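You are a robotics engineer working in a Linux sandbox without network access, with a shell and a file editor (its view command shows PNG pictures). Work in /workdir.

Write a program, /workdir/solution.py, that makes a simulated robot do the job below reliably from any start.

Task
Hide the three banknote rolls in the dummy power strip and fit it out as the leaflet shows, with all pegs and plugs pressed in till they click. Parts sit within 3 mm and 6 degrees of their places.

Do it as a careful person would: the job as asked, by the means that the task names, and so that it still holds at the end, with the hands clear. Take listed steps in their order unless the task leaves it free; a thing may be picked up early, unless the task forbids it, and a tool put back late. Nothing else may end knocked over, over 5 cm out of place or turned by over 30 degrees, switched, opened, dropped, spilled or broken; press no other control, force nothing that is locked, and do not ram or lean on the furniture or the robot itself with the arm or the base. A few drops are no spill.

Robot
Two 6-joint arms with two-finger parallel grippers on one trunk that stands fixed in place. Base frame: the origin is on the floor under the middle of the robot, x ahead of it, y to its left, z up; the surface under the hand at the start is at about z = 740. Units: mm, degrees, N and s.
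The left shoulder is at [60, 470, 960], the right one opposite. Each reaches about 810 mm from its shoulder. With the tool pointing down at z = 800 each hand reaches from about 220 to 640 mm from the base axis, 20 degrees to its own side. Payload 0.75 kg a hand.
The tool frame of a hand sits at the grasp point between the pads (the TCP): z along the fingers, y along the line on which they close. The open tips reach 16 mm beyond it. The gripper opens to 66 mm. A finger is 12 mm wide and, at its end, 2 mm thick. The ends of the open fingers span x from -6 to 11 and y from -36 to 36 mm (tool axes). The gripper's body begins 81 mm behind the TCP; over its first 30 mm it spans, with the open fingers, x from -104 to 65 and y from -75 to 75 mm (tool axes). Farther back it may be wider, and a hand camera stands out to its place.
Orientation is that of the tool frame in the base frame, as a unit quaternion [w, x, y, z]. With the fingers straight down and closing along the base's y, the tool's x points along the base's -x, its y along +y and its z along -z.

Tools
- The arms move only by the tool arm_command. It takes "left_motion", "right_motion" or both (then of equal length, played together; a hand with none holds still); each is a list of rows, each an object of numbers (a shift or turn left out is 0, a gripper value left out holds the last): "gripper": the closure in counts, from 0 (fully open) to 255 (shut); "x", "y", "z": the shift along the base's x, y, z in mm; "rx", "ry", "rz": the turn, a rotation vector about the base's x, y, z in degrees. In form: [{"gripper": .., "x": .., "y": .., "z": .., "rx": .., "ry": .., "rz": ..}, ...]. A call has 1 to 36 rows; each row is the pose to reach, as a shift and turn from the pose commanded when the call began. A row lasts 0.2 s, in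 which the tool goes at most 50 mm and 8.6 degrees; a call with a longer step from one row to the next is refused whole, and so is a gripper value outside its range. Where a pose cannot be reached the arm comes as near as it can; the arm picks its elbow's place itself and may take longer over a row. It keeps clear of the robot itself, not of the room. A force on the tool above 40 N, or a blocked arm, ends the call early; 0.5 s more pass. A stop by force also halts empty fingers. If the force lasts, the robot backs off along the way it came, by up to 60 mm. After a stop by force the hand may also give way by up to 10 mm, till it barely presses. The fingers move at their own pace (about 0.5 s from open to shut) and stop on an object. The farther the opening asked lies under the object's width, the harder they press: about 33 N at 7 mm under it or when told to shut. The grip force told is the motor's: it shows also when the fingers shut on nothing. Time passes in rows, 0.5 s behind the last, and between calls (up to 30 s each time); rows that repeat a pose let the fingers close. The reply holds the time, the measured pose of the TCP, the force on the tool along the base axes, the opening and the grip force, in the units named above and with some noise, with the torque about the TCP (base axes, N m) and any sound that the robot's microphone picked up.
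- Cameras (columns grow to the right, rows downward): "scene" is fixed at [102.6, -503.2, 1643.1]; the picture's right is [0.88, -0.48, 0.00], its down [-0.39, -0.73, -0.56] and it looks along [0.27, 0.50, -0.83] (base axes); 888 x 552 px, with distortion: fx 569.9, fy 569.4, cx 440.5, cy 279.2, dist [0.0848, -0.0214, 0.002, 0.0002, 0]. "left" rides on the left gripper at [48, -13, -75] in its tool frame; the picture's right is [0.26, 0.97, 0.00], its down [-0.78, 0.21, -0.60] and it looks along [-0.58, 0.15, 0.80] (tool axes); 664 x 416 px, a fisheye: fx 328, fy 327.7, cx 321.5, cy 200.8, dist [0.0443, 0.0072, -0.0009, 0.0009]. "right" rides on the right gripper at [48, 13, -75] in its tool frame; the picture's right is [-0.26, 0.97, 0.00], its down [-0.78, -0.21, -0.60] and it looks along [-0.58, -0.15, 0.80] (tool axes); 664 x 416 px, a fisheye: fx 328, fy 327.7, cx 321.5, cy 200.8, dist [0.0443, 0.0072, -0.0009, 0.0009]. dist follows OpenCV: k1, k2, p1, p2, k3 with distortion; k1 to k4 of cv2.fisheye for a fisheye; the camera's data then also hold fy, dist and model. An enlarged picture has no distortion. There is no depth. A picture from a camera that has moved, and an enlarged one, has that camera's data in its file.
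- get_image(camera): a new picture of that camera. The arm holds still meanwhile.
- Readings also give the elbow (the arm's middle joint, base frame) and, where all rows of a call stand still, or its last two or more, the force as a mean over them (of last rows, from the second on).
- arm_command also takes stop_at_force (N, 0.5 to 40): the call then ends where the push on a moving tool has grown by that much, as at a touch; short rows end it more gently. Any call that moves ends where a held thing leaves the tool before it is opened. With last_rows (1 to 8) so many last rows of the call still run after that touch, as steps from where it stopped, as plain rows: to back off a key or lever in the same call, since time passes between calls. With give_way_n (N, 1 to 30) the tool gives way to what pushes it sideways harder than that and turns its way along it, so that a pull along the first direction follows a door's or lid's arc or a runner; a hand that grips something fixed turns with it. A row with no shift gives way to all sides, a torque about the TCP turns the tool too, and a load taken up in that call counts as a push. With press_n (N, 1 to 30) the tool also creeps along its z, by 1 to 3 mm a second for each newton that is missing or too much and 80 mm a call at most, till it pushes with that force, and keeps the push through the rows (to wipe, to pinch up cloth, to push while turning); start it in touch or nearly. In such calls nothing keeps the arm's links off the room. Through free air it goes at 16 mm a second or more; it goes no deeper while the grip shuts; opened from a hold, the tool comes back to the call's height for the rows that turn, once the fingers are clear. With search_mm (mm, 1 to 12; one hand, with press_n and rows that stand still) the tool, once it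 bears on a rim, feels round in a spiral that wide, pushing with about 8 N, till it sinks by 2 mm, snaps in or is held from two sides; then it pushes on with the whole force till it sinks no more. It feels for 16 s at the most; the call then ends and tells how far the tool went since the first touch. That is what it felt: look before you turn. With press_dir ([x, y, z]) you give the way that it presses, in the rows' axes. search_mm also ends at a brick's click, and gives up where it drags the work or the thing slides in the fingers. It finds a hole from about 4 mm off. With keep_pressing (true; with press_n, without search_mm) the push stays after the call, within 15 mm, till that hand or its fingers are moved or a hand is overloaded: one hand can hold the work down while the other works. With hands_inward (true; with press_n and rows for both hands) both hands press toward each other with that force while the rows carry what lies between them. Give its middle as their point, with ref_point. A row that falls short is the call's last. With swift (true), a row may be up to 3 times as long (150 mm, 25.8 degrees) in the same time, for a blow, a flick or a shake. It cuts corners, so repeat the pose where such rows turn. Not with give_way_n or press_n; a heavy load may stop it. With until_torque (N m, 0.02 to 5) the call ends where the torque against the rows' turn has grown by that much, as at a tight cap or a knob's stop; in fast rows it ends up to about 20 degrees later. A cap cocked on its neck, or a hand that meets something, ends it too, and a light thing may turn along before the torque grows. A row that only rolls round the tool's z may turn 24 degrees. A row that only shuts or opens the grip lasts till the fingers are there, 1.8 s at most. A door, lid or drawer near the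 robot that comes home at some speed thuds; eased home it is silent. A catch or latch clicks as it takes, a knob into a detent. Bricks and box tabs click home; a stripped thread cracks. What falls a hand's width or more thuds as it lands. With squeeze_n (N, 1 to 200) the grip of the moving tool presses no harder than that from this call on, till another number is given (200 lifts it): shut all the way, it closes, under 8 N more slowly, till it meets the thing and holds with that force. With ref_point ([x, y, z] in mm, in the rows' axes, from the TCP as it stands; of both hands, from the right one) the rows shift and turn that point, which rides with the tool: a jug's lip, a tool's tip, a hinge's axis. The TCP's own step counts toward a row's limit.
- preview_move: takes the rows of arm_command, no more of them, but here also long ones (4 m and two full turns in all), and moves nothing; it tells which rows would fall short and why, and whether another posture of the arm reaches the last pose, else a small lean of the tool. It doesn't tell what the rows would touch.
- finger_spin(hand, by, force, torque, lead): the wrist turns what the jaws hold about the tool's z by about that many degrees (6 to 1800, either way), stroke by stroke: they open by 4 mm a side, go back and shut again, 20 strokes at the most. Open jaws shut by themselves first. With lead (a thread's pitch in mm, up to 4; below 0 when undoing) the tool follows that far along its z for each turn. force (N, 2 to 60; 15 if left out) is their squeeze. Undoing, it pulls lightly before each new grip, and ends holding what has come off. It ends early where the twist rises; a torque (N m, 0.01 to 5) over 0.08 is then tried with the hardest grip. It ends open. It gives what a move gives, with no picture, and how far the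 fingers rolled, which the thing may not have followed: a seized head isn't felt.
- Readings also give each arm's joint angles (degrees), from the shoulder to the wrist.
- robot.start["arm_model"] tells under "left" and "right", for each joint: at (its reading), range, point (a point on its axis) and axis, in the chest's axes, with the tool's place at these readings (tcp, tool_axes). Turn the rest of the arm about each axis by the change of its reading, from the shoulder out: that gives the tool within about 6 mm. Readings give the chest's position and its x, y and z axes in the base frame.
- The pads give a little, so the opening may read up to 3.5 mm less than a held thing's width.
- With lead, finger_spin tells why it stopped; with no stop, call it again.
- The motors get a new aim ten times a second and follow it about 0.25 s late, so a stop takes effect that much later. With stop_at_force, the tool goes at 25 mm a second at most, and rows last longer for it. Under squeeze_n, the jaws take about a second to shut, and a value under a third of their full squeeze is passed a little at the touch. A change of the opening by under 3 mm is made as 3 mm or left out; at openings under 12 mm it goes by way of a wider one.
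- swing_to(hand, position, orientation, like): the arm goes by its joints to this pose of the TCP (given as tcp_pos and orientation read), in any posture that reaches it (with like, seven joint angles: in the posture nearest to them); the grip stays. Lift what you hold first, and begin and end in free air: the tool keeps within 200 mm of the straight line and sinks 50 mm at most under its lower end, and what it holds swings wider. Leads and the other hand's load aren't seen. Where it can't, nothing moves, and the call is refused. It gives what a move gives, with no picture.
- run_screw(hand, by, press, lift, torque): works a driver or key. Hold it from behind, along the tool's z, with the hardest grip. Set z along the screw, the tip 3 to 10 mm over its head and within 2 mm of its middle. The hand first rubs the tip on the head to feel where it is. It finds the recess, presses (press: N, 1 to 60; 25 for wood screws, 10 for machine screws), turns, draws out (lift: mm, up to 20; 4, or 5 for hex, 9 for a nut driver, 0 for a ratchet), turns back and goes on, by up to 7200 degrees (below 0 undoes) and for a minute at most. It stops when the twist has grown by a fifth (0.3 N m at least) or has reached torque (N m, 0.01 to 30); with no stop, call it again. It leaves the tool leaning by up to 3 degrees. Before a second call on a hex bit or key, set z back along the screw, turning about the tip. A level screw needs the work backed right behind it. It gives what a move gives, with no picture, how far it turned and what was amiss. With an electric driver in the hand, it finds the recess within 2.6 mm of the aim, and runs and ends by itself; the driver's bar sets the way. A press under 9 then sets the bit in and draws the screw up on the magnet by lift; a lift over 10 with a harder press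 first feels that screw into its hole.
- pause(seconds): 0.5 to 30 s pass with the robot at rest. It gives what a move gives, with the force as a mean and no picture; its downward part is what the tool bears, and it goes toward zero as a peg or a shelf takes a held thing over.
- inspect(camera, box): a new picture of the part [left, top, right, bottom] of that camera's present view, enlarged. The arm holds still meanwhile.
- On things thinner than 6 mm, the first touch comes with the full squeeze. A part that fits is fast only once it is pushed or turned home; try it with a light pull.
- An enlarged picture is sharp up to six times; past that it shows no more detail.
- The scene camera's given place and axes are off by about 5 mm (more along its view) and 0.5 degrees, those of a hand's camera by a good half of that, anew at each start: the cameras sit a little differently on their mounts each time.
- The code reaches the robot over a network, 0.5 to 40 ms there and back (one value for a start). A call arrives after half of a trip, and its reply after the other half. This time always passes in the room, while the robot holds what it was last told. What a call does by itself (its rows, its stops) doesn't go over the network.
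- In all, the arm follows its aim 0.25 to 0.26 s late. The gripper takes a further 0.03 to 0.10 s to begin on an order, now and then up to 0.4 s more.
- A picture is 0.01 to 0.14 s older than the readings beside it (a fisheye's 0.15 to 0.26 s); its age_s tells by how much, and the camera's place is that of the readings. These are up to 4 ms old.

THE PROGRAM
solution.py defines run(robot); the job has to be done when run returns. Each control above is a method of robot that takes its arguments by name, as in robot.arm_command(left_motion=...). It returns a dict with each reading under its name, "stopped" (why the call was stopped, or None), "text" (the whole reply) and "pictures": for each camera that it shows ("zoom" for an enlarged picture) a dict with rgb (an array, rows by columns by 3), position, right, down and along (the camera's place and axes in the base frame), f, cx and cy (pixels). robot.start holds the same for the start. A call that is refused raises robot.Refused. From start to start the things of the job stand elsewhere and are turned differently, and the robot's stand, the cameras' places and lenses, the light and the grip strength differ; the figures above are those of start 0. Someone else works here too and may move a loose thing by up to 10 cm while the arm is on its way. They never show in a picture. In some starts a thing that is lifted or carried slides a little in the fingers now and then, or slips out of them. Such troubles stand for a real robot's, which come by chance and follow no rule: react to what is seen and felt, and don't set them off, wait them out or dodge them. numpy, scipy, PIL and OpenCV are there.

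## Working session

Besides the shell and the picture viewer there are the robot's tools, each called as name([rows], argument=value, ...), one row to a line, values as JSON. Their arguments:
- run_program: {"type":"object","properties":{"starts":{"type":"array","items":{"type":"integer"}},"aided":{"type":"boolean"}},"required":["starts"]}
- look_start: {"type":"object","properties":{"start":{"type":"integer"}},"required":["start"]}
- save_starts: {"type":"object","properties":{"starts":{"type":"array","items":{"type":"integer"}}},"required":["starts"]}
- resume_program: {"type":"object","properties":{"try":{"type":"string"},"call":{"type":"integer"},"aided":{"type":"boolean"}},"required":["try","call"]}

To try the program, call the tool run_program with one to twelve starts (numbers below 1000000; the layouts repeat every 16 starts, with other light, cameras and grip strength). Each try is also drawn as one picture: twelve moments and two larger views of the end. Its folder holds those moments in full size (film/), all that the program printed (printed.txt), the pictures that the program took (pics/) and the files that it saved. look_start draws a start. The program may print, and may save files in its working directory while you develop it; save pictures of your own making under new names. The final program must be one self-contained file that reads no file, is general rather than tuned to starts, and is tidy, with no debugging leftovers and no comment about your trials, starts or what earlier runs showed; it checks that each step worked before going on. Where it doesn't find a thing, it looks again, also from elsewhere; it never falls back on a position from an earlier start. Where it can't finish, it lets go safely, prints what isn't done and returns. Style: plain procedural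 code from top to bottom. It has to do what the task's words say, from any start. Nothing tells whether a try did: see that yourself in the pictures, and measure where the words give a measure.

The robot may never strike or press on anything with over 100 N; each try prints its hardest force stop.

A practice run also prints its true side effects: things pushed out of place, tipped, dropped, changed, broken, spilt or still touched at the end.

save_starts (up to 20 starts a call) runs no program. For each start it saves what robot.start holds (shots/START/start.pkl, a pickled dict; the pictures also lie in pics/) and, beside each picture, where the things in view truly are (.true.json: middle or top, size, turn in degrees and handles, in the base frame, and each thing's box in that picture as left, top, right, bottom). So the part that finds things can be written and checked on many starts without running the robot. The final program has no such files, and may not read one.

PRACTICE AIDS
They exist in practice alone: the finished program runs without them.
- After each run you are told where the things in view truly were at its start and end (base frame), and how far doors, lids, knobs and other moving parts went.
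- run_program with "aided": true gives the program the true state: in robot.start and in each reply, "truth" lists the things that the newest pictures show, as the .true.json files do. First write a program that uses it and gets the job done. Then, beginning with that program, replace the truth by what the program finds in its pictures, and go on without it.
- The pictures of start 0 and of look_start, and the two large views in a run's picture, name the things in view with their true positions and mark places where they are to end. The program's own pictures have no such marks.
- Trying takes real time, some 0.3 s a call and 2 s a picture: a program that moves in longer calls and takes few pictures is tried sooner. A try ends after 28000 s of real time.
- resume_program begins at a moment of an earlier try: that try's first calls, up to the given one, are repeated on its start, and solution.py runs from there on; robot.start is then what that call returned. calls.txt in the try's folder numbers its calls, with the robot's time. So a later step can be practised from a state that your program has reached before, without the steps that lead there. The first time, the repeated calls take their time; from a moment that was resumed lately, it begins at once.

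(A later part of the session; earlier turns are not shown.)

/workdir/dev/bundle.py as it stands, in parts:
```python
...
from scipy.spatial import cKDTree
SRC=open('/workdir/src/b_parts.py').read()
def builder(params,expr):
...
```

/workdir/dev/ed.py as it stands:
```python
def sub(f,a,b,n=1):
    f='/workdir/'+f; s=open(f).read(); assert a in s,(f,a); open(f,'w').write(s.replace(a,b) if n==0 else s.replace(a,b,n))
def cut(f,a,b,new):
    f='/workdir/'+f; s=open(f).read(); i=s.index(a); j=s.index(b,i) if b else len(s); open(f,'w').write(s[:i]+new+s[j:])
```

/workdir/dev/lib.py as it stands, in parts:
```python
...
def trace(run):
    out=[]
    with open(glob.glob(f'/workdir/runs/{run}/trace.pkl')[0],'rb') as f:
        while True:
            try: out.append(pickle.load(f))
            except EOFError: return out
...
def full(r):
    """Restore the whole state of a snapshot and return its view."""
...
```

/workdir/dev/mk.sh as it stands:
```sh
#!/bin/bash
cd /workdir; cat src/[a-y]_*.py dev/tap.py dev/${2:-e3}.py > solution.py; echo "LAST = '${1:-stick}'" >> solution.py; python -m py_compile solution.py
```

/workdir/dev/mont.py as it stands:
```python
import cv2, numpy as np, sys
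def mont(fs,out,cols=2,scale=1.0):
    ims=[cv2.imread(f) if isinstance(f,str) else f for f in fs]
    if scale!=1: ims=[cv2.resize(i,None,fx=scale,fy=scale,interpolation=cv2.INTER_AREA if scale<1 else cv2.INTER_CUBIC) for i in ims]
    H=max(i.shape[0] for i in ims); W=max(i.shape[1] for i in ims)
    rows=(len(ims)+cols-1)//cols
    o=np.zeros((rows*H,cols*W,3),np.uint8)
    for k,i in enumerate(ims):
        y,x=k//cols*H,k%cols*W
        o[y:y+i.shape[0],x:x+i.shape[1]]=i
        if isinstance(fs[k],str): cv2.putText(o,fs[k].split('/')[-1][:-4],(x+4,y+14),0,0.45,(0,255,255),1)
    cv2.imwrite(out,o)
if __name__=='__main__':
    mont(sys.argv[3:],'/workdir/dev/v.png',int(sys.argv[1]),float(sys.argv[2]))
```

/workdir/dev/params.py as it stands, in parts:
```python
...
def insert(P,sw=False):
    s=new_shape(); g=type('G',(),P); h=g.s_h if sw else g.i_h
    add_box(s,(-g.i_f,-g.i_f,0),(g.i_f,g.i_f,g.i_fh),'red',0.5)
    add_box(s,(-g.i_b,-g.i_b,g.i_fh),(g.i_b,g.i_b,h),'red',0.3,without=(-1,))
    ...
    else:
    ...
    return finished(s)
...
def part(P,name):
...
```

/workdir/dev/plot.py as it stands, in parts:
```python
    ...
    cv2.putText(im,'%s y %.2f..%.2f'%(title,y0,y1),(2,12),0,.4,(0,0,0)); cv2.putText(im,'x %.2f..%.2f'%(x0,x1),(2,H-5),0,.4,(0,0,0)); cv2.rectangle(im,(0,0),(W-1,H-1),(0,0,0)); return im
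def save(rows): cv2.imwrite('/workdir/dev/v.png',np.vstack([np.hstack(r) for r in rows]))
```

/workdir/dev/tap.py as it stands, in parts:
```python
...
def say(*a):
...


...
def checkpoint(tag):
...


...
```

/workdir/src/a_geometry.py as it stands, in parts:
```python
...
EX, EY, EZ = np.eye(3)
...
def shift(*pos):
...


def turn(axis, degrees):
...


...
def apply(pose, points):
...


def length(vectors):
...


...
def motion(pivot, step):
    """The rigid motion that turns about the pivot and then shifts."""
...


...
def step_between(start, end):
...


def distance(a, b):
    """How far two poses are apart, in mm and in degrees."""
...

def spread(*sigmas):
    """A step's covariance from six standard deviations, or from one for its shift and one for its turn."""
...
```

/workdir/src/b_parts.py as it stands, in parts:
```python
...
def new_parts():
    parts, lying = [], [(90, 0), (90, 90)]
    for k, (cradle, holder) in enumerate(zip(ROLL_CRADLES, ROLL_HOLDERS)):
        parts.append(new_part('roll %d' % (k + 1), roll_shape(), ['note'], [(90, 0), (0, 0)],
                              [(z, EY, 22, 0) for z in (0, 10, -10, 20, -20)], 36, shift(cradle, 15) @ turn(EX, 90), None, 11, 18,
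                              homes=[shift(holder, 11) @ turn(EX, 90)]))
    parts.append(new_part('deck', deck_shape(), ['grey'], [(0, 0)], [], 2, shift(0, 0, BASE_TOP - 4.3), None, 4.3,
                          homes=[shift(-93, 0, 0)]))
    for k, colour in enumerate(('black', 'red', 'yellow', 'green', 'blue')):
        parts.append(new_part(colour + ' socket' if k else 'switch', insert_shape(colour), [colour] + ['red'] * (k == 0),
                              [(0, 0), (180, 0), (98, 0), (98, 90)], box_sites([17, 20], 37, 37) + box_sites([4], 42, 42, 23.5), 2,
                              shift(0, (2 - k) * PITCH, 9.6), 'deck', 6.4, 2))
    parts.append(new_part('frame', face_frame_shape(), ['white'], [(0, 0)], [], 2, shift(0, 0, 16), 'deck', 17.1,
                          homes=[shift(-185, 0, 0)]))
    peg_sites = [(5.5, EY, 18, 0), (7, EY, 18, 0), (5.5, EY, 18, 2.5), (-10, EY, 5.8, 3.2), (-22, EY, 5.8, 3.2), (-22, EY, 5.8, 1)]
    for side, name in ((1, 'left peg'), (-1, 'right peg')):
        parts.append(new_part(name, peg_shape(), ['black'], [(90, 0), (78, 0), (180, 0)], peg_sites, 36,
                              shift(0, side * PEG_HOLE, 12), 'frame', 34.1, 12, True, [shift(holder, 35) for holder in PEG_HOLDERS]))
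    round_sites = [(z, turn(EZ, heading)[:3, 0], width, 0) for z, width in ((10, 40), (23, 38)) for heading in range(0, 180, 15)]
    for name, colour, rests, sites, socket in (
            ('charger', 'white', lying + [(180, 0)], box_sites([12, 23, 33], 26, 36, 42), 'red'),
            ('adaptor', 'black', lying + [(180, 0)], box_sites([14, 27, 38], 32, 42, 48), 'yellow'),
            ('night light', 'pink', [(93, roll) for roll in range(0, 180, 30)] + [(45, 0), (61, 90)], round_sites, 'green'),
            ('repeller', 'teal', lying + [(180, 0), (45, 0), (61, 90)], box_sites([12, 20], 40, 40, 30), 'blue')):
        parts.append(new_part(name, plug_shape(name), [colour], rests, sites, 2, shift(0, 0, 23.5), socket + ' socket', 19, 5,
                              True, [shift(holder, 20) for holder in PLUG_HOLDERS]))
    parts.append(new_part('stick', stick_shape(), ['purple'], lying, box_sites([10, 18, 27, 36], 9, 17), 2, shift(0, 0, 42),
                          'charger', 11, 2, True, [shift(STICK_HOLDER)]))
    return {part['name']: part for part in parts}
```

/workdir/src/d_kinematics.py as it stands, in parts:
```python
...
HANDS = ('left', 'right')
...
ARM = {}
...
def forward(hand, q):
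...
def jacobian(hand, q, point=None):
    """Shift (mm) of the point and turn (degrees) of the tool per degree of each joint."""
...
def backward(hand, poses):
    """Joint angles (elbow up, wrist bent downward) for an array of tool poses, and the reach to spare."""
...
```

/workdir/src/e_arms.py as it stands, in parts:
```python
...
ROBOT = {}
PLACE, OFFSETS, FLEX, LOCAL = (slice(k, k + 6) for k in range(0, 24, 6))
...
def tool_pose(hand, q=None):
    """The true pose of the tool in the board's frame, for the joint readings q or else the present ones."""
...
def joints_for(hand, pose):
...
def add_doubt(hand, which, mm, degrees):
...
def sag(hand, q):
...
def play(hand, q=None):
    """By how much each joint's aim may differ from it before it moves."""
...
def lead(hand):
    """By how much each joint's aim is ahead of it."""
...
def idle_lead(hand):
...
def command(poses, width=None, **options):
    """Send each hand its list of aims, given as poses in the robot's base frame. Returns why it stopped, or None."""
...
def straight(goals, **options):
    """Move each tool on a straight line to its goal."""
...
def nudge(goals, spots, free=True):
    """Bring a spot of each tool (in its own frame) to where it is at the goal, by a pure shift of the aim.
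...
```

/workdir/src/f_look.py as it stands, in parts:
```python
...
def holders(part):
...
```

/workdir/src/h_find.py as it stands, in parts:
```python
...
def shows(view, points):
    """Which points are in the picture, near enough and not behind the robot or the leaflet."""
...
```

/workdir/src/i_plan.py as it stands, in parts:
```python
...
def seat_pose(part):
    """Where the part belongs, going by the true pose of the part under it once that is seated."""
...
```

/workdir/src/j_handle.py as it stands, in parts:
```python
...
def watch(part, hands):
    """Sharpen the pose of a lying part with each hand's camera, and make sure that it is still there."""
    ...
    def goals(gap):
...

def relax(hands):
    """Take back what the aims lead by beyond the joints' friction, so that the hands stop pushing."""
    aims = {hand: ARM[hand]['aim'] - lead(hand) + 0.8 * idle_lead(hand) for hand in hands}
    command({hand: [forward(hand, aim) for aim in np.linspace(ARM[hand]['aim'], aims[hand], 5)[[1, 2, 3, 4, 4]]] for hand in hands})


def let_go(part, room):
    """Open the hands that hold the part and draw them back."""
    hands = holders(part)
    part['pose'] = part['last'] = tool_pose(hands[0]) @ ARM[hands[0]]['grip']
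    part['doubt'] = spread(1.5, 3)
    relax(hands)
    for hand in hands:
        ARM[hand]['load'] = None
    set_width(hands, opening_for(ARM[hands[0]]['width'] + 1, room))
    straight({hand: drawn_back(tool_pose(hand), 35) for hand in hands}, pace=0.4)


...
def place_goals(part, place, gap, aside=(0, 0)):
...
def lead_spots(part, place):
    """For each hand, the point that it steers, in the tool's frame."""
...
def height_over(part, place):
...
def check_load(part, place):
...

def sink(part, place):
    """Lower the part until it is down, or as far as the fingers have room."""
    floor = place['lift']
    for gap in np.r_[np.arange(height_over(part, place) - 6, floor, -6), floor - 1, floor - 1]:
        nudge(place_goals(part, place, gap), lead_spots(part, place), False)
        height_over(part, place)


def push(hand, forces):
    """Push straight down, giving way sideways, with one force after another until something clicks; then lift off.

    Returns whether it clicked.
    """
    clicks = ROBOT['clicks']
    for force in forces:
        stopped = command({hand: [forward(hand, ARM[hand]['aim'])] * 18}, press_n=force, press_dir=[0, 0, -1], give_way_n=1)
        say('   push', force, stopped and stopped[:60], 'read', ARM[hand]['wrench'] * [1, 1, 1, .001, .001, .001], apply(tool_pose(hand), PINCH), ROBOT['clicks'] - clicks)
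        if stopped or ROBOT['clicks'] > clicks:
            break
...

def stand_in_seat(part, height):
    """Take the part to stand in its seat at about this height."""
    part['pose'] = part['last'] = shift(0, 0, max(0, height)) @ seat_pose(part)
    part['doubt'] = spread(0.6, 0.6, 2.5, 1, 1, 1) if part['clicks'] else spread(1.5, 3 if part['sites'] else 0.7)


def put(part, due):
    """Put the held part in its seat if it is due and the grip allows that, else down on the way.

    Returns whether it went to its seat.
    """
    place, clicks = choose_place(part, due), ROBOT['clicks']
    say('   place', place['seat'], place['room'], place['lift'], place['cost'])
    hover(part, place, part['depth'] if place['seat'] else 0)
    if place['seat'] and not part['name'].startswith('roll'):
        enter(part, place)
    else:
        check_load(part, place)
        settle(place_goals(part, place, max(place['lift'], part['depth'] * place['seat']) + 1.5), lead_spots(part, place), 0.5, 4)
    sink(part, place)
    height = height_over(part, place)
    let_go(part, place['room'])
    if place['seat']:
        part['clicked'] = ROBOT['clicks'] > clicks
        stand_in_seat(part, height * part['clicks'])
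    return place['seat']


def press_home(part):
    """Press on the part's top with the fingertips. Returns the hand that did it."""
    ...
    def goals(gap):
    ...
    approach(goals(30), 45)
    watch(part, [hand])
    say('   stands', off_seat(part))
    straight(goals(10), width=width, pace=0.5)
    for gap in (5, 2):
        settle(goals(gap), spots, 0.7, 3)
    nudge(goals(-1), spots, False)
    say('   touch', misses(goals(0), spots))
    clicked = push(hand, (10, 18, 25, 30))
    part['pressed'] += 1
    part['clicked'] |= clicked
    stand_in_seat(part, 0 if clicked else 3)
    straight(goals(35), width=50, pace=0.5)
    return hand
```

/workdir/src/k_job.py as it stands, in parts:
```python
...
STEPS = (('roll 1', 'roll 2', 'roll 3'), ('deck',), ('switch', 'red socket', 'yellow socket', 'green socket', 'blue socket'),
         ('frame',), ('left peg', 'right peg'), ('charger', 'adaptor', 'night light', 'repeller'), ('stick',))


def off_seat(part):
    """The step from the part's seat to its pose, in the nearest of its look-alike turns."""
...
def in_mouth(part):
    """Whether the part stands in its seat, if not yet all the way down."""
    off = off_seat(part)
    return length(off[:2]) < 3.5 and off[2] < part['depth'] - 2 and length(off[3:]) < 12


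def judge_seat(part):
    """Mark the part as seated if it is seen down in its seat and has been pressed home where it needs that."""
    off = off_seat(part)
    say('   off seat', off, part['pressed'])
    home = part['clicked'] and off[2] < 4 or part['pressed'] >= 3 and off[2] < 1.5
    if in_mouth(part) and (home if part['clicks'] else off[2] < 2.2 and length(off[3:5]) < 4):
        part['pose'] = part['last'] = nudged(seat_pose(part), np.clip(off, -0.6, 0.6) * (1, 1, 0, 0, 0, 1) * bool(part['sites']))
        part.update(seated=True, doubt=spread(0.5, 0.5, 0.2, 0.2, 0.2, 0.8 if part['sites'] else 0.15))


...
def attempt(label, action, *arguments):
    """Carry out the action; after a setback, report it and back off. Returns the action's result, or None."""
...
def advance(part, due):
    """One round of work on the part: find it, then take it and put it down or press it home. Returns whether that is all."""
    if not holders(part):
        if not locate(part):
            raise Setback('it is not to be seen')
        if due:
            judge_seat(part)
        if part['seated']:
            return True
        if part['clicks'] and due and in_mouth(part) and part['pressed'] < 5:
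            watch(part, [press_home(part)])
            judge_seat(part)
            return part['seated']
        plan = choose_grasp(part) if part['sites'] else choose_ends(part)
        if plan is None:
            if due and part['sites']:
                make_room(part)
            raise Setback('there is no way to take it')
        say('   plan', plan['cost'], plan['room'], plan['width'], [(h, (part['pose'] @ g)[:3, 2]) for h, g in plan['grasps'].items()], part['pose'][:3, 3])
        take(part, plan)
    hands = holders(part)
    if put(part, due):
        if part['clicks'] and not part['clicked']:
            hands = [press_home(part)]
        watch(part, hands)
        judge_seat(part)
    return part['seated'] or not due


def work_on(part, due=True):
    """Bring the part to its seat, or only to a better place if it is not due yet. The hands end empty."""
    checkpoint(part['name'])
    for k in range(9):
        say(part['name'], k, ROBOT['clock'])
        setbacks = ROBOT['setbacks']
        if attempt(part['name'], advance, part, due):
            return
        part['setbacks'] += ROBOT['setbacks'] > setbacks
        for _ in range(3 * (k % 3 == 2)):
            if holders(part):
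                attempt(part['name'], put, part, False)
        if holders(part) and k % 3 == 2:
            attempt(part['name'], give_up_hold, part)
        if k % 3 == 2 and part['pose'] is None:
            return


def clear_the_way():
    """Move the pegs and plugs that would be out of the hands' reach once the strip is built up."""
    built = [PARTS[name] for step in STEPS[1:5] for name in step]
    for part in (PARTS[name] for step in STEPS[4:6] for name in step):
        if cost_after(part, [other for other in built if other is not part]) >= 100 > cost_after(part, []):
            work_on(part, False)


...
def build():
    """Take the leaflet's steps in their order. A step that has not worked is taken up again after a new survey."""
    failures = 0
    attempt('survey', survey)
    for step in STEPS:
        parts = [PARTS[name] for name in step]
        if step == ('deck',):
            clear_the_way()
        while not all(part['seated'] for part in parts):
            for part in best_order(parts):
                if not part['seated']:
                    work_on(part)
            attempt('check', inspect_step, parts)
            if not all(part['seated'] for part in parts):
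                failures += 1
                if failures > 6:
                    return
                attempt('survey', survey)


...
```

```bash
cd /workdir && cat > /tmp/e.py <<'EOF'
import sys; sys.path.insert(0,'/workdir/dev')
from ed import *
sub('src/b_parts.py',"'frame', 34.1, 12, True","'frame', 34.1, 1, True")
sub('src/b_parts.py',"socket + ' socket', 19, 5,","socket + ' socket', 19, 1,")
sub('src/b_parts.py',"'charger', 11, 2, True","'charger', 11, 1, True")
open('/workdir/src/e_arms.py','a').write('''

# ---------------------------------------------------------------- pushing
# Under a push each joint lags behind its aim, and it bends a little more than its reading shows.

STIFFNESS = np.radians([110, 240, 215, 50, 50, 10])
GIVE = np.array([0.03, 0.005, 0.025, 0.42, 0.42, 0.5])
PUSH_STEPS = (4, 4, 4, 3, 3, 2, 2, 2, 2, 0, 2, 2, 0)


def relax(hands):
    """Take back what the aims lead by beyond the joints' friction, so that the hands stop pushing."""
    aims = {hand: ARM[hand]['aim'] - lead(hand) + 0.6 * idle_lead(hand) for hand in hands}
    command({hand: [forward(hand, aim) for aim in np.linspace(ARM[hand]['aim'], aims[hand], 6)[[1, 2, 3, 4, 5, 5]]] for hand in hands})


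def bear_down(hand, goal, spot):
    """Push a spot of the tool straight down toward its goal, harder and harder until it clicks. Returns whether it did.

    The aims make up for the bending, so that the tool keeps its place and its turn. A step without more force rocks it.
    """
    clicks, force, torques, trim = ROBOT['clicks'], 0.0, np.zeros(6), np.zeros(6)
    for step in PUSH_STEPS:
        q = ARM[hand]['joints']
        height = (apply(tool_pose(hand, q - GIVE * torques), spot) - apply(goal, spot))[2]
        say('   push', force, 'read', ARM[hand]['wrench'] * [1, 1, 1, .001, .001, .001], 'off', apply(tool_pose(hand, q - GIVE * torques), spot) - apply(goal, spot), step_between(goal, tool_pose(hand, q - GIVE * torques))[3:], 'trim', trim)
        if ROBOT['clicks'] > clicks or height < -7:
            break
        trim = np.clip(trim + 0.6 * (force > 0) * (joints_for(hand, shift(0, 0, height) @ goal) + GIVE * torques - q), -2, 2)
        force += np.clip((38 - length(ARM[hand]['wrench'][:3])) / 1.3, -1, step)
        torques = -np.degrees(jacobian(hand, q, apply(forward(hand, q), spot))[2]) * force / 1000
        wanted = joints_for(hand, shift(0, 0, height - 1) @ goal) + GIVE * torques
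        aim = wanted + trim + sag(hand, q) + torques / STIFFNESS + play(hand) * np.tanh((wanted - q) / 0.12)
        poses = [forward(hand, p) for p in np.linspace(ARM[hand]['aim'], aim, 4)[1:]]
        rocks = [motion(apply(poses[-1], spot), np.r_[0, 0, 0, 2.5 * np.cos(a), 2.5 * np.sin(a), 0]) @ poses[-1] for a in np.arange(14) / 2]
        if command({hand: poses + rocks * (step == 0) + poses[-1:] * 3}):
            break
    relax([hand])
    for side in HANDS:
        add_doubt(side, PLACE, 1, 0.1)
    return ROBOT['clicks'] > clicks
''')
cut('src/j_handle.py','def relax(hands):','def let_go','')
cut('src/j_handle.py','def sink(part, place):','def stand_in_seat','''def sink(part, place):
    """Lower the part until it is down or sticks, or as far as the fingers have room."""
    floor = place['lift']
    for gap in np.r_[np.arange(height_over(part, place) - 5, floor, -5), floor - 1, floor - 1]:
        nudge(place_goals(part, place, gap), lead_spots(part, place), False)
        if height_over(part, place) > gap + 4 and part['clicks'] and gap < part['depth'] - 10:
            break


def drive_home(part, place):
    """Press the held part into its seat, if the fingers have room to follow it. Returns whether it clicked."""
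    check_load(part, place)
    hand = holders(part)[0]
    part['pressed'] += 1
    return place['lift'] < 1.5 and bear_down(hand, place_goals(part, place, 0)[hand], lead_spots(part, place)[hand])


''')
cut('src/j_handle.py','def stand_in_seat','def put(','''def stand_in_seat(part, height):
    """Take the part to stand in its seat at about this height."""
    part['pose'] = part['last'] = shift(0, 0, max(0, height)) @ seat_pose(part)
    if part['clicks']:
        part['doubt'] = spread(0.6, 0.6, 2.5, 1, 1, 1) if part['clicked'] else spread(1.5, 1.5, 3.5, 6, 6, 2)
    else:
        part['doubt'] = spread(1.5, 3 if part['sites'] else 0.7)


''')
sub('src/j_handle.py','''    sink(part, place)
    height = height_over(part, place)
    let_go(part, place['room'])
    if place['seat']:
        part['clicked'] = ROBOT['clicks'] > clicks
        stand_in_seat(part, height * part['clicks'])
''','''    sink(part, place)
    if place['seat'] and part['clicks']:
        part['clicked'] = ROBOT['clicks'] > clicks or drive_home(part, place)
    height = height_over(part, place)
    let_go(part, place['room'])
    if place['seat']:
        stand_in_seat(part, height * (part['clicks'] and not part['clicked']))
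''')
cut('src/j_handle.py',"    clicked = push(hand","    straight(goals(35)","""    part['pressed'] += 1
    part['clicked'] |= bear_down(hand, {hand: shift(0, 0, -max(0, off_seat(part)[2])) @ goals(0)[hand]}[hand], tips[best])
    stand_in_seat(part, 0 if part['clicked'] else 4)
""")
sub('src/j_handle.py',"{hand: shift(0, 0, -max(0, off_seat(part)[2])) @ goals(0)[hand]}[hand]","shift(apply(seat_pose(part), top)) @ tools[best]")
sub('src/k_job.py',"return length(off[:2]) < 3.5 and off[2] < part['depth'] - 2 and length(off[3:]) < 12","return length(off[:2]) < 6 and off[2] < part['depth'] - 2 and length(off[3:]) < 25")
sub('src/k_job.py',"if in_mouth(part) and (home if","if length(off[:2]) < 3.5 and length(off[3:]) < 12 and (home if")
sub('src/k_job.py','''        if part['clicks'] and due and in_mouth(part) and part['pressed'] < 5:
            watch(part, [press_home(part)])
''','''        if part['clicks'] and due and in_mouth(part):
            watch(part, [press_home(part)])
''')
sub('src/k_job.py','''        if part['clicks'] and not part['clicked']:
            hands = [press_home(part)]
''','')
cut('src/k_job.py','def work_on','def clear_the_way','''def set_down(part):
    """Empty the hands that hold the part."""
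    for action, arguments in [(put, (part, False))] * 3 + [(give_up_hold, (part,))]:
        if holders(part):
            attempt(part['name'], action, *arguments)


def work_on(part, due=True):
    """Bring the part to its seat, or only to a better place if it is not due yet. The hands end empty."""
    checkpoint(part['name'])
    for k in range(9):
        say(part['name'], k, ROBOT['clock'])
        setbacks = ROBOT['setbacks']
        if ROBOT['clock'] > PATIENCE or attempt(part['name'], advance, part, due):
            break
        part['setbacks'] += ROBOT['setbacks'] > setbacks
        if k % 3 == 2:
            set_down(part)
            if part['pose'] is None:
                break
    set_down(part)


''')
sub('src/k_job.py',"if failures > 6:","if failures > 6 or ROBOT['clock'] > PATIENCE:")
sub('src/k_job.py',"('stick',))\n","('stick',))\nPATIENCE = 3000\n")
EOF
python /tmp/e.py && dev/mk.sh x e9 && echo built && export OMP_NUM_THREADS=1 && cd dev && nproc && for g in 0,1,2,3 4,5,6,7 8,9,10,11 12,13,14,15; do (timeout 550 python plan.py $g > /tmp/plan_$g.txt 2>&1 &) ; done; sleep 240; cat /tmp/plan_*.txt | cut -c1-400
```

```text
built
1
0 [470.   0.] 123s rsgyb | cnar
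1 [520.  50.] 109s syrbg | leftpe 5.7 R31_/0w6>25_/8 L35_/8>55^/8 | cnar
13 [510.   0.] 110s rsbgy | leftpe 5.5 R31^/0w6>30^/8 L30_/8>60^/8 | canr
14 [580.   0.] 94s yrsbg | cnar
4 [580.  -0.] 94s syrbg | leftpe 3.6 R0/2w24>0/8 L40_/8>50^/8 | cnar
5 [530.  50.] 106s srgyb | acnr
9 [570. 100.] 103s syrbg | rnac | nightl 6.3 R39^/0>36^/8 L53_/8>40^/8
10 [580.   0.] 102s EARLY | nightl 5.8 R44_/4>48_/4 | syrbg | leftpe 5.1 R10/0>0/8 L35_/8>55^/8 | canr
```

```bash
cd /workdir/dev && cat > mock.py <<'EOF'
from lib import *
import lib
lib.say=lambda *a: print(*[round(float(x),2) if isinstance(x,(float,np.floating)) else x for x in a])
R=[r for r in trace('026_start0') if r['tag']=='load' and r['call']==723][0]
full(R); hand=R['hand']; part=ARM[hand]['load']; spot=apply(ARM[hand]['grip'],part['points'][:,2].min()*EZ)
K=np.radians([160,200,250,42,80,10]); tip0=apply(tool_pose(hand),spot); goal=shift(0,0,-6)@tool_pose(hand)
def command(poses,**k):
    aim=backward(hand,poses[hand][-1])[0]; ARM[hand]['aim']=aim; q=ARM[hand]['joints'].copy(); tau=np.zeros(6)
    x=np.r_[q,np.zeros(3)]; sg=np.sign(aim-q-sag(hand,q))
    from scipy.optimize import fsolve
    q0=q.copy()
    def res(x):
        q,F=x[:6],x[6:]; J=np.degrees(jacobian(hand,q,apply(forward(hand,q),spot))[:3])/1000; tau=J.T@F
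        tip=apply(tool_pose(hand,q-GIVE*tau),spot)
        return np.r_[K*(aim-q-sag(hand,q)-play(hand)*np.tanh((q-q0)/.05))-tau, F-np.array([3,3,20])*(tip-tip0)]
    x=fsolve(res,x); ARM[hand]['joints']=x[:6]; ARM[hand]['wrench']=np.r_[-x[6:],0,0,0]
    st=[distance(a,b) for a,b in zip(poses[hand],poses[hand][1:])]; print('     rows',len(poses[hand]),np.max(st,0))
lib.command=command
print(tool_pose(hand)[:3,2]); print(bear_down(hand,goal,spot), ARM[hand]['wrench'])
EOF
OMP_NUM_THREADS=1 python mock.py | cut -c1-220;  cat /tmp/plan_*.txt | cut -c1-400
```

```text
[-0.61 -0.67 -0.42]
   push 0.0 read [ 9.61 -2.98  1.54 -0.04  0.01  0.02] off [0. 0. 6.] [0. 0. 0.] trim [0. 0. 0. 0. 0. 0.]
     rows 6 [3.53 0.46]
   push 4.0 read [-0.41  0.43  4.12  0.    0.    0.  ] off [ 0.32 -0.3   5.78] [-0.06 -0.03  0.09] trim [0. 0. 0. 0. 0. 0.]
     rows 6 [3.04 0.45]
   push 8.0 read [-0.59  0.6   8.04  0.    0.    0.  ] off [ 0.45 -0.45  5.62] [-0.09 -0.03  0.14] trim [ 0.   -0.01  0.01 -0.04  0.05 -0.  ]
     rows 6 [3.01 0.44]
   push 12.0 read [-0.72  0.71 11.93  0.    0.    0.  ] off [ 0.54 -0.55  5.46] [-0.1  -0.02  0.18] trim [ 0.01 -0.02  0.02 -0.11  0.12 -0.  ]
     rows 6 [2.23 0.33]
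   push 15.0 read [-0.53  0.62 14.76  0.    0.    0.  ] off [ 0.39 -0.5   5.38] [-0.11  0.01  0.15] trim [ 0.01 -0.04  0.03 -0.2   0.2  -0.01]
     rows 6 [2.2  0.34]
   push 18.0 read [-0.77  0.8  17.89  0.    0.    0.  ] off [ 0.57 -0.62  5.19] [-0.11 -0.02  0.2 ] trim [ 0.02 -0.06  0.04 -0.29  0.27 -0.02]
     rows 6 [1.67 0.24]
   push 20.0 read [-0.51  0.65 19.81  0.    0.    0.  ] off [ 0.38 -0.51  5.12] [-0.11  0.01  0.16] trim [ 0.02 -0.07  0.04 -0.39  0.37 -0.03]
     rows 6 [1.48 0.24]
   push 22.0 read [-0.51  0.66 21.87  0.    0.    0.  ] off [ 0.39 -0.51  5.  ] [-0.11  0.    0.15] trim [ 0.03 -0.09  0.04 -0.48  0.44 -0.03]
     rows 6 [1.64 0.23]
   push 24.0 read [-0.5   0.64 23.88  0.    0.    0.  ] off [ 0.38 -0.5   4.9 ] [-0.1  -0.01  0.15] trim [ 0.03 -0.11  0.03 -0.57  0.51 -0.03]
     rows 6 [1.64 0.23]
   push 26.0 read [-0.51  0.63 25.88  0.    0.    0.  ] off [ 0.38 -0.49  4.8 ] [-0.1  -0.02  0.14] trim [ 0.03 -0.12  0.03 -0.65  0.58 -0.03]
     rows 20 [1.9 2.5]
   push 26.0 read [-0.43  0.63 26.31  0.    0.    0.  ] off [ 0.36 -0.41  4.64] [-0.08 -0.02  0.13] trim [ 0.04 -0.13  0.02 -0.73  0.66 -0.03]
     rows 6 [1.91 0.25]
   push 28.0 read [-0.4   0.57 28.02  0.    0.    0.  ] off [ 0.31 -0.42  4.64] [-0.09 -0.02  0.11] trim [ 0.04 -0.13  0.01 -0.79  0.73 -0.02]
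     rows 6 [1.46 0.23]
   push 30.0 read [-0.46  0.58 29.96  0.    0.    0.  ] off [ 0.35 -0.44  4.56] [-0.08 -0.03  0.12] trim [ 0.04 -0.14  0.   -0.86  0.79 -0.01]
     rows 20 [1.9 2.5]
     rows 6 [12.24  1.63]
False [-0.99  2.35 11.29  0.    0.    0.  ]
0 [470.   0.] 123s rsgyb | cnar
1 [520.  50.] 109s syrbg | leftpe 5.7 R31_/0w6>25_/8 L35_/8>55^/8 | cnar
13 [510.   0.] 110s rsbgy | leftpe 5.5 R31^/0w6>30^/8 L30_/8>60^/8 | canr
14 [580.   0.] 94s yrsbg | cnar
4 [580.  -0.] 94s syrbg | leftpe 3.6 R0/2w24>0/8 L40_/8>50^/8 | cnar
5 [530.  50.] 106s srgyb | acnr
9 [570. 100.] 103s syrbg | rnac | nightl 6.3 R39^/0>36^/8 L53_/8>40^/8
10 [580.   0.] 102s EARLY | nightl 5.8 R44_/4>48_/4 | syrbg | leftpe 5.1 R10/0>0/8 L35_/8>55^/8 | canr
```

```bash
cd /workdir && cat > /tmp/e.py <<'EOF'
import sys; sys.path.insert(0,'/workdir/dev')
from ed import *
cut('src/e_arms.py','def relax(hands):','def bear_down','''def relax(hands, spring=0.0):
    """Take back what the aims lead by and the joints will spring back by, so that the hands stop pushing."""
    aims = {hand: ARM[hand]['aim'] - lead(hand) + 0.5 * idle_lead(hand) - spring for hand in hands}
    command({hand: [forward(hand, aim) for aim in np.linspace(ARM[hand]['aim'], aims[hand], 6)[[1, 2, 3, 4, 5, 5]]] for hand in hands})


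''')
sub('src/e_arms.py',"    relax([hand])\n","    relax([hand], GIVE * torques + 0.5 * idle_lead(hand))\n")
EOF
python /tmp/e.py && dev/mk.sh x e9 && echo built; cd dev; OMP_NUM_THREADS=1 python mock.py | tail -2| cut -c1-220; sleep 150;  cat /tmp/plan_*.txt | cut -c1-400; pgrep -f plan.py
```

```text
built
     rows 6 [15.77  2.15]
False [0.25 1.63 3.68 0.   0.   0.  ]
0 [470.   0.] 123s rsgyb | cnar
1 [520.  50.] 109s syrbg | leftpe 5.7 R31_/0w6>25_/8 L35_/8>55^/8 | cnar
2 [480. 100.] 82s rsygb | rightp 3.8 R27_/0>60^/4 | canr
3 [570.   0.] 44s sybgr | canr
13 [510.   0.] 110s rsbgy | leftpe 5.5 R31^/0w6>30^/8 L30_/8>60^/8 | canr
14 [580.   0.] 94s yrsbg | cnar
15 [530.  50.] 104s rsybg | canr
4 [580.  -0.] 94s syrbg | leftpe 3.6 R0/2w24>0/8 L40_/8>50^/8 | cnar
5 [530.  50.] 106s srgyb | acnr
6 [520.  50.] 110s syrbg | cnar
7 [540.  50.] 54s rsybg | acnr
9 [570. 100.] 103s syrbg | rnac | nightl 6.3 R39^/0>36^/8 L53_/8>40^/8
10 [580.   0.] 102s EARLY | nightl 5.8 R44_/4>48_/4 | syrbg | leftpe 5.1 R10/0>0/8 L35_/8>55^/8 | canr
11 [540.  50.] 98s syrbg | cnar
```

run_program(starts=[0,1,2,3,4,5,9,10], aided=true)

```text
start 0: the program ran to its end; ended at 2100 s after 1282 calls; force stops 0; side effects: none; picture: runs/027_start0/film.png
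truly, at the start (base frame, mm): blue banknote roll middle [518.0, 245.0, 759.0], turned 0.0 degrees; blue banknote roll middle [458.0, 245.0, 759.0], turned 0.0 degrees; blue banknote roll middle [398.0, 245.0, 759.0], turned 0.0 degrees; socket deck middle [385.0, 0.0, 756.0], turned -90.0 degrees; switch insert middle [332.0, 285.0, 762.0], turned -100.0 degrees; red socket insert middle [368.0, 360.0, 760.0], turned -90.0 degrees; yellow socket insert middle [577.0, 360.0, 757.0], turned 19.0 degrees; green socket insert middle [264.0, 324.0, 760.0], turned -80.0 degrees; blue socket insert middle [254.0, 258.0, 760.0], turned -16.0 degrees; face frame middle [293.0, 0.0, 754.0], turned -90.0 degrees; locking peg middle [397.0, -194.0, 757.0], turned 100.0 degrees; locking peg middle [373.0, -303.0, 757.0], turned -20.0 degrees; phone charger middle [538.0, -296.0, 761.0], turned -141.0 degrees; mains adaptor middle [251.0, -323.0, 764.0], turned 87.0 degrees; night light middle [508.0, -240.0, 779.0], turned -90.0 degrees; mosquito repeller middle [449.0, -316.0, 768.0], turned -116.0 degrees
truly, at the end (base frame, mm): socket deck middle [478.0, -1.0, 782.0], turned -90.0 degrees; switch insert middle [478.0, 107.0, 797.0], turned -90.0 degrees; red socket insert middle [478.0, 53.0, 795.0], turned 90.0 degrees; yellow socket insert middle [478.0, -1.0, 795.0], turned -90.0 degrees; green socket insert middle [478.0, -55.0, 795.0], turned 90.0 degrees; face frame middle [478.0, -1.0, 796.0], turned -90.0 degrees; locking peg middle [478.0, 147.0, 792.0], turned 70.0 degrees; phone charger middle [478.0, 53.0, 818.0], turned 90.0 degrees; mains adaptor middle [478.0, -1.0, 822.0], turned 90.0 degrees; night light middle [478.0, -56.0, 819.0], turned -90.0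 degrees; mosquito repeller middle [478.0, -109.0, 813.0], turned -90.0 degrees; usb lamp middle [478.0, 53.0, 866.0], turned 90.0 degrees
switch: it is not where it was
The rolls are hidden and the power strip is fitted out.

start 1: the program ran to its end; ended at 2278 s after 1324 calls; force stops 0; side effects: none; picture: runs/027_start1/film.png
truly, at the start (base frame, mm): blue banknote roll middle [568.0, 295.0, 759.0], turned 0.0 degrees; blue banknote roll middle [508.0, 295.0, 759.0], turned 0.0 degrees; blue banknote roll middle [448.0, 295.0, 759.0], turned 0.0 degrees; socket deck middle [435.0, 50.0, 756.0], turned -90.0 degrees; switch insert middle [379.0, 258.0, 762.0], turned -140.0 degrees; red socket insert middle [430.0, 447.0, 760.0], turned 122.0 degrees; yellow socket insert middle [526.0, 404.0, 760.0], turned 122.0 degrees; green socket insert middle [324.0, 381.0, 760.0], turned -32.0 degrees; blue socket insert middle [395.0, 375.0, 760.0], turned 81.0 degrees; face frame middle [343.0, 50.0, 754.0], turned -90.0 degrees; locking peg middle [345.0, -233.0, 757.0], turned 116.0 degrees; locking peg middle [412.0, -331.0, 757.0], turned -136.0 degrees; phone charger middle [664.0, -281.0, 753.0], turned -97.0 degrees; mains adaptor middle [506.0, -205.0, 764.0], turned -35.0 degrees; night light middle [589.0, -151.0, 768.0], turned -11.0 degrees; mosquito repeller middle [491.0, -341.0, 768.0], turned -82.0 degrees
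truly, at the end (base frame, mm): socket deck middle [527.0, 50.0, 782.0], turned -90.0 degrees; switch insert middle [528.0, 158.0, 797.0], turned -90.0 degrees; red socket insert middle [527.0, 103.0, 795.0], turned -90.0 degrees; yellow socket insert middle [527.0, 50.0, 795.0], turned -90.0 degrees; green socket insert middle [528.0, -4.0, 795.0], turned 91.0 degrees; blue socket insert middle [527.0, -58.0, 795.0], turned 90.0 degrees; face frame middle [527.0, 50.0, 796.0], turned -90.0 degrees; locking peg middle [528.0, -98.0, 791.0], turned -56.0 degrees; locking peg middle [528.0, 198.0, 791.0], turned 115.0 degrees; phone charger middle [527.0, 104.0, 819.0], turned 90.0 degrees; mains adaptor middle [527.0, 51.0, 822.0], turned 90.0 degrees; night light middle [528.0, -5.0, 819.0], turned 91.0 degrees; mosquito repeller middle [527.0, -59.0, 813.0], turned -90.0 degrees; usb lamp middle [526.0, 105.0, 867.0], turned -92.0 degrees
yellow socket: it slid in the fingers
night light: it slid in the fingers
night light: there is no place to put it
night light: there is no place to put it
night light: there is no place to put it
night light: there is no place to put it
The rolls are hidden and the power strip is fitted out.

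start 2: the program ran to its end; ended at 1802 s after 1058 calls; force stops 1, the hardest at 40 N; side effects: none; picture: runs/027_start2/film.png
truly, at the start (base frame, mm): blue banknote roll middle [518.0, 345.0, 759.0], turned 0.0 degrees; blue banknote roll middle [458.0, 345.0, 759.0], turned 0.0 degrees; blue banknote roll middle [398.0, 345.0, 759.0], turned 0.0 degrees; socket deck middle [385.0, 100.0, 756.0], turned -90.0 degrees; switch insert middle [287.0, 316.0, 762.0], turned -23.0 degrees; red socket insert middle [356.0, 505.0, 760.0], turned -85.0 degrees; yellow socket insert middle [547.0, 433.0, 760.0], turned 1.0 degrees; green socket insert middle [299.0, 423.0, 760.0], turned 151.0 degrees; blue socket insert middle [483.0, 496.0, 760.0], turned 155.0 degrees; face frame middle [293.0, 100.0, 754.0], turned -90.0 degrees; locking peg middle [320.0, -100.0, 757.0], turned -136.0 degrees; locking peg middle [276.0, -208.0, 757.0], turned -75.0 degrees; phone charger middle [492.0, -264.0, 761.0], turned 36.0 degrees; mains adaptor middle [357.0, -204.0, 764.0], turned 177.0 degrees; night light middle [463.0, -154.0, 768.0], turned -125.0 degrees; mosquito repeller middle [367.0, -312.0, 768.0], turned -87.0 degrees
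truly, at the end (base frame, mm): socket deck middle [476.0, 97.0, 782.0], turned -90.0 degrees; switch insert middle [476.0, 205.0, 797.0], turned -90.0 degrees; red socket insert middle [476.0, 151.0, 795.0], turned -90.0 degrees; yellow socket insert middle [476.0, 97.0, 795.0], turned -90.0 degrees; green socket insert middle [476.0, 43.0, 795.0], turned -90.0 degrees; blue socket insert middle [475.0, -11.0, 795.0], turned -90.0 degrees; face frame middle [476.0, 97.0, 796.0], turned -90.0 degrees; locking peg middle [476.0, 244.0, 791.0], turned 56.0 degrees; locking peg middle [476.0, -52.0, 791.0], turned -48.0 degrees; phone charger middle [476.0, 152.0, 818.0], turned 90.0 degrees; mains adaptor middle [476.0, 98.0, 822.0], turned 90.0 degrees; night light middle [476.0, 42.0, 819.0], turned -90.0 degrees; mosquito repeller middle [475.0, -12.0, 812.0], turned -90.0 degrees; usb lamp middle [476.0, 152.0, 866.0], turned -92.0 degrees; dummy power strip middle [476.0, 96.0, 763.0], turned -90.0 degrees; brown parts board middle [401.0, 97.0, 761.0], turned -90.0 degrees
charger: it is not where it was
The rolls are hidden and the power strip is fitted out.

start 3: the program ran to its end; ended at 2329 s after 1350 calls; force stops 0; side effects: none; picture: runs/027_start3/film.png
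truly, at the start (base frame, mm): blue banknote roll middle [618.0, 245.0, 759.0], turned 0.0 degrees; blue banknote roll middle [558.0, 245.0, 759.0], turned 0.0 degrees; blue banknote roll middle [498.0, 245.0, 759.0], turned 0.0 degrees; socket deck middle [485.0, 0.0, 756.0], turned -90.0 degrees; switch insert middle [442.0, 240.0, 762.0], turned 44.0 degrees; red socket insert middle [464.0, 329.0, 760.0], turned 75.0 degrees; yellow socket insert middle [674.0, 339.0, 758.0], turned -169.0 degrees; green socket insert middle [355.0, 341.0, 760.0], turned 156.0 degrees; blue socket insert middle [543.0, 360.0, 760.0], turned -90.0 degrees; face frame middle [393.0, 0.0, 754.0], turned -90.0 degrees; locking peg middle [335.0, -306.0, 757.0], turned 110.0 degrees; locking peg middle [644.0, -393.0, 757.0], turned 62.0 degrees; phone charger middle [635.0, -291.0, 761.0], turned 63.0 degrees; mains adaptor middle [476.0, -370.0, 764.0], turned 140.0 degrees; night light middle [575.0, -199.0, 768.0], turned 64.0 degrees; mosquito repeller middle [548.0, -340.0, 768.0], turned -93.0 degrees
truly, at the end (base frame, mm): socket deck middle [579.0, -1.0, 782.0], turned -90.0 degrees; switch insert middle [579.0, 107.0, 797.0], turned -90.0 degrees; red socket insert middle [579.0, 54.0, 795.0], turned 90.0 degrees; yellow socket insert middle [579.0, -1.0, 795.0], turned 90.0 degrees; green socket insert middle [579.0, -55.0, 795.0], turned -90.0 degrees; blue socket insert middle [579.0, -109.0, 795.0], turned -90.0 degrees; face frame middle [579.0, -1.0, 796.0], turned -90.0 degrees; locking peg middle [579.0, -148.0, 791.0], turned -119.0 degrees; locking peg middle [578.0, 148.0, 791.0], turned 118.0 degrees; phone charger middle [579.0, 54.0, 818.0], turned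 90.0 degrees; mains adaptor middle [579.0, 0.0, 822.0], turned 90.0 degrees; night light middle [579.0, -55.0, 819.0], turned -90.0 degrees; mosquito repeller middle [579.0, -109.0, 813.0], turned -90.0 degrees; usb lamp middle [579.0, 54.0, 866.0], turned 90.0 degrees
deck: it slipped out of the fingers
deck: it is not where it was
yellow socket: it is not where it was
repeller: it is not where it was
The rolls are hidden and the power strip is fitted out.

start 4: the program ran to its end; ended at 2547 s after 1513 calls; force stops 0; side effects: none; picture: runs/027_start4/film.png
truly, at the start (base frame, mm): blue banknote roll middle [618.0, 245.0, 759.0], turned 0.0 degrees; blue banknote roll middle [558.0, 245.0, 759.0], turned 0.0 degrees; blue banknote roll middle [498.0, 245.0, 759.0], turned 0.0 degrees; socket deck middle [485.0, 0.0, 756.0], turned -90.0 degrees; switch insert middle [429.0, 235.0, 762.0], turned 151.0 degrees; red socket insert middle [475.0, 404.0, 760.0], turned 69.0 degrees; yellow socket insert middle [658.0, 322.0, 760.0], turned 64.0 degrees; green socket insert middle [389.0, 402.0, 760.0], turned 170.0 degrees; blue socket insert middle [556.0, 411.0, 760.0], turned 11.0 degrees; face frame middle [393.0, 0.0, 754.0], turned -90.0 degrees; locking peg middle [505.0, -264.0, 757.0], turned 64.0 degrees; locking peg middle [386.0, -199.0, 757.0], turned 23.0 degrees; phone charger middle [692.0, -333.0, 756.0], turned -45.0 degrees; mains adaptor middle [488.0, -406.0, 764.0], turned -6.0 degrees; night light middle [711.0, -250.0, 761.0], turned -24.0 degrees; mosquito repeller middle [485.0, -349.0, 768.0], turned -6.0 degrees
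truly, at the end (base frame, mm): socket deck middle [576.0, -1.0, 782.0], turned -90.0 degrees; switch insert middle [577.0, 107.0, 797.0], turned -90.0 degrees; red socket insert middle [577.0, 53.0, 795.0], turned -90.0 degrees; yellow socket insert middle [577.0, -1.0, 795.0], turned -90.0 degrees; green socket insert middle [576.0, -55.0, 795.0], turned 90.0 degrees; blue socket insert middle [576.0, -108.0, 795.0], turned -90.0 degrees; face frame middle [577.0, -1.0, 796.0], turned -90.0 degrees; locking peg middle [577.0, -149.0, 792.0], turned -112.0 degrees; locking peg middle [577.0, 147.0, 791.0], turned 118.0 degrees; phone charger middle [577.0, 54.0, 818.0], turned 90.0 degrees; mains adaptor middle [577.0, -2.0, 822.0], turned 90.0 degrees; night light middle [576.0, -55.0, 818.0], turned 90.0 degrees; mosquito repeller middle [576.0, -109.0, 813.0], turned -90.0 degrees; usb lamp middle [577.0, 54.0, 867.0], turned 91.0 degrees
The rolls are hidden and the power strip is fitted out.

start 5: the program ran to its end; ended at 3194 s after 2017 calls; force stops 1, the hardest at 40 N; side effects: none; picture: runs/027_start5/film.png
truly, at the start (base frame, mm): blue banknote roll middle [568.0, 295.0, 759.0], turned 0.0 degrees; blue banknote roll middle [508.0, 295.0, 759.0], turned 0.0 degrees; blue banknote roll middle [448.0, 295.0, 759.0], turned 0.0 degrees; socket deck middle [435.0, 50.0, 756.0], turned -90.0 degrees; switch insert middle [388.0, 339.0, 762.0], turned -8.0 degrees; red socket insert middle [416.0, 432.0, 760.0], turned -13.0 degrees; yellow socket insert middle [755.0, 368.0, 752.0], turned 168.0 degrees; green socket insert middle [309.0, 438.0, 760.0], turned -72.0 degrees; blue socket insert middle [579.0,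 438.0, 760.0], turned 51.0 degrees; face frame middle [345.0, 30.0, 754.0], turned -90.0 degrees; locking peg middle [413.0, -325.0, 757.0], turned 75.0 degrees; locking peg middle [406.0, -248.0, 757.0], turned 83.0 degrees; phone charger middle [522.0, -280.0, 761.0], turned 170.0 degrees; mains adaptor middle [610.0, -323.0, 764.0], turned -112.0 degrees; night light middle [596.0, -199.0, 769.0], turned -38.0 degrees; mosquito repeller middle [304.0, -262.0, 768.0], turned -170.0 degrees
truly, at the end (base frame, mm): socket deck middle [528.0, 49.0, 782.0], turned -90.0 degrees; switch insert middle [528.0, 158.0, 797.0], turned 90.0 degrees; red socket insert middle [528.0, 103.0, 795.0], turned 90.0 degrees; yellow socket insert middle [528.0, 49.0, 795.0], turned 90.0 degrees; green socket insert middle [528.0, -4.0, 795.0], turned 90.0 degrees; blue socket insert middle [527.0, -59.0, 795.0], turned 90.0 degrees; face frame middle [528.0, 49.0, 796.0], turned -90.0 degrees; locking peg middle [528.0, 198.0, 791.0], turned 91.0 degrees; phone charger middle [528.0, 103.0, 818.0], turned 90.0 degrees; mains adaptor middle [528.0, 49.0, 821.0], turned 90.0 degrees; night light middle [528.0, -5.0, 818.0], turned -90.0 degrees; mosquito repeller middle [527.0, -59.0, 813.0], turned -90.0 degrees; usb lamp middle [353.0, 130.0, 757.0], turned 178.0 degrees
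yellow socket: the fingers did not shut on it as planned
charger: it is not where it was
night light: it does not go into its seat
night light: it does not go into its seat
night light: it does not go into its seat
night light: it does not go into its seat
night light: it does not go into its seat
night light: it does not go into its seat
stick: it slid in the fingers
stick: there is no place to put it
stick: there is no place to put it
stick: there is no place to put it
stick: there is no place to put it
stick: there is no place to put it
stick: it does not go into its seat
Not done: stick.

start 9: the program ran to its end; ended at 1156 s after 573 calls; force stops 0; side effects: none; picture: runs/027_start9/film.png
truly, at the start (base frame, mm): blue banknote roll middle [618.0, 345.0, 759.0], turned 0.0 degrees; blue banknote roll middle [558.0, 345.0, 759.0], turned 0.0 degrees; blue banknote roll middle [498.0, 345.0, 759.0], turned 0.0 degrees; socket deck middle [485.0, 100.0, 756.0], turned -90.0 degrees; switch insert middle [394.0, 374.0, 762.0], turned 6.0 degrees; red socket insert middle [538.0, 480.0, 760.0], turned 60.0 degrees; yellow socket insert middle [762.0, 402.0, 752.0], turned -134.0 degrees; green socket insert middle [384.0, 474.0, 760.0], turned 3.0 degrees; blue socket insert middle [416.0, 308.0, 760.0], turned 88.0 degrees; face frame middle [393.0, 100.0, 754.0], turned -90.0 degrees; locking peg middle [452.0, -300.0, 757.0], turned 160.0 degrees; locking peg middle [518.0, -251.0, 757.0], turned 81.0 degrees; phone charger middle [689.0, -214.0, 753.0], turned -10.0 degrees; mains adaptor middle [632.0, -280.0, 764.0], turned 54.0 degrees; night light middle [598.0, -93.0, 769.0], turned -175.0 degrees; mosquito repeller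 middle [348.0, -263.0, 768.0], turned 175.0 degrees
truly, at the end (base frame, mm): blue banknote roll middle [578.0, 17.0, 763.0], turned 0.0 degrees; blue banknote roll middle [578.0, 99.0, 763.0], turned 2.0 degrees; blue banknote roll middle [579.0, 180.0, 763.0], turned 0.0 degrees; socket deck middle [485.0, 100.0, 756.0], turned -90.0 degrees; switch insert middle [394.0, 374.0, 762.0], turned 6.0 degrees; red socket insert middle [538.0, 480.0, 760.0], turned 60.0 degrees; yellow socket insert middle [762.0, 402.0, 752.0], turned -134.0 degrees; green socket insert middle [384.0, 474.0, 760.0], turned 3.0 degrees; blue socket insert middle [416.0, 308.0, 760.0], turned 88.0 degrees; face frame middle [393.0, 100.0, 754.0], turned -90.0 degrees; locking peg middle [452.0, -300.0, 757.0], turned 160.0 degrees; locking peg middle [518.0, -251.0, 757.0], turned 81.0 degrees; phone charger middle [689.0, -214.0, 753.0], turned -10.0 degrees; mains adaptor middle [632.0, -280.0, 764.0], turned 54.0 degrees; night light middle [598.0, -93.0, 769.0], turned -175.0 degrees; mosquito repeller middle [348.0, -263.0, 768.0], turned 175.0 degrees
deck: there is no way to take it
deck: there is no way to take it
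deck: there is no way to take it
deck: there is no way to take it
deck: there is no way to take it
deck: there is no way to take it
deck: there is no way to take it
deck: there is no way to take it
deck: there is no way to take it
deck: there is no way to take it
deck: there is no way to take it
deck: there is no way to take it
deck: there is no way to take it
deck: there is no way to take it
deck: there is no way to take it
deck: there is no way to take it
deck: there is no way to take it
deck: there is no way to take it
deck: there is no way to take it
deck: there is no way to take it
deck: there is no way to take it
deck: there is no way to take it
deck: there is no way to take it
deck: there is no way to take it
deck: there is no way to take it
deck: there is no way to take it
deck: there is no way to take it
deck: there is no way to take it
deck: there is no way to take it
deck: there is no way to take it
deck: there is no way to take it
deck: there is no way to take it
deck: there is no way to take it
deck: there is no way to take it
deck: there is no way to take it
deck: there is no way to take it
deck: there is no way to take it
deck: there is no way to take it
deck: there is no way to take it
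deck: there is no way to take it
deck: there is no way to take it
deck: there is no way to take it
deck: there is no way to take it
deck: there is no way to take it
deck: there is no way to take it
deck: there is no way to take it
deck: there is no way to take it
deck: there is no way to take it
deck: there is no way to take it
deck: there is no way to take it
deck: there is no way to take it
deck: there is no way to take it
deck: there is no way to take it
deck: there is no way to take it
deck: there is no way to take it
deck: there is no way to take it
deck: there is no way to take it
deck: there is no way to take it
deck: there is no way to take it
deck: there is no way to take it
deck: there is no way to take it
deck: there is no way to take it
deck: there is no way to take it
Not done: deck, switch, red socket, yellow socket, green socket, blue socket, frame, left peg, right peg, charger, adaptor, night light, repeller, stick.

start 10: the program ran to its end; ended at 2248 s after 1286 calls; force stops 0; side effects: none; picture: runs/027_start10/film.png
truly, at the start (base frame, mm): blue banknote roll middle [618.0, 245.0, 759.0], turned 0.0 degrees; blue banknote roll middle [558.0, 245.0, 759.0], turned 0.0 degrees; blue banknote roll middle [498.0, 245.0, 759.0], turned 0.0 degrees; socket deck middle [485.0, 0.0, 756.0], turned -90.0 degrees; switch insert middle [363.0, 236.0, 762.0], turned 46.0 degrees; red socket insert middle [461.0, 404.0, 760.0], turned -141.0 degrees; yellow socket insert middle [649.0, 324.0, 760.0], turned 165.0 degrees; green socket insert middle [435.0, 325.0, 760.0], turned 25.0 degrees; blue socket insert middle [446.0, 257.0, 760.0], turned 108.0 degrees; face frame middle [393.0, 0.0, 754.0], turned -90.0 degrees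; locking peg middle [434.0, -261.0, 757.0], turned 26.0 degrees; locking peg middle [353.0, -289.0, 757.0], turned 28.0 degrees; phone charger middle [645.0, -320.0, 761.0], turned 4.0 degrees; mains adaptor middle [460.0, -214.0, 764.0], turned -4.0 degrees; night light middle [686.0, -100.0, 760.0], turned 138.0 degrees; mosquito repeller middle [481.0, -352.0, 768.0], turned 74.0 degrees
truly, at the end (base frame, mm): socket deck middle [574.0, -4.0, 782.0], turned -90.0 degrees; switch insert middle [575.0, 104.0, 797.0], turned -90.0 degrees; red socket insert middle [574.0, 51.0, 795.0], turned 90.0 degrees; yellow socket insert middle [575.0, -3.0, 795.0], turned 90.0 degrees; green socket insert middle [575.0, -57.0, 795.0], turned 90.0 degrees; blue socket insert middle [574.0, -112.0, 795.0], turned 90.0 degrees; face frame middle [575.0, -4.0, 796.0], turned -90.0 degrees; locking peg middle [575.0, 145.0, 792.0], turned 136.0 degrees; locking peg middle [575.0, -151.0, 792.0], turned -133.0 degrees; phone charger middle [574.0, 51.0, 819.0], turned 90.0 degrees; mains adaptor middle [575.0, -4.0, 822.0], turned 90.0 degrees; night light middle [575.0, -58.0, 819.0], turned 90.0 degrees; mosquito repeller middle [574.0, -112.0, 812.0], turned -90.0 degrees; usb lamp middle [575.0, 52.0, 867.0], turned 90.0 degrees
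The rolls are hidden and the power strip is fitted out.
```

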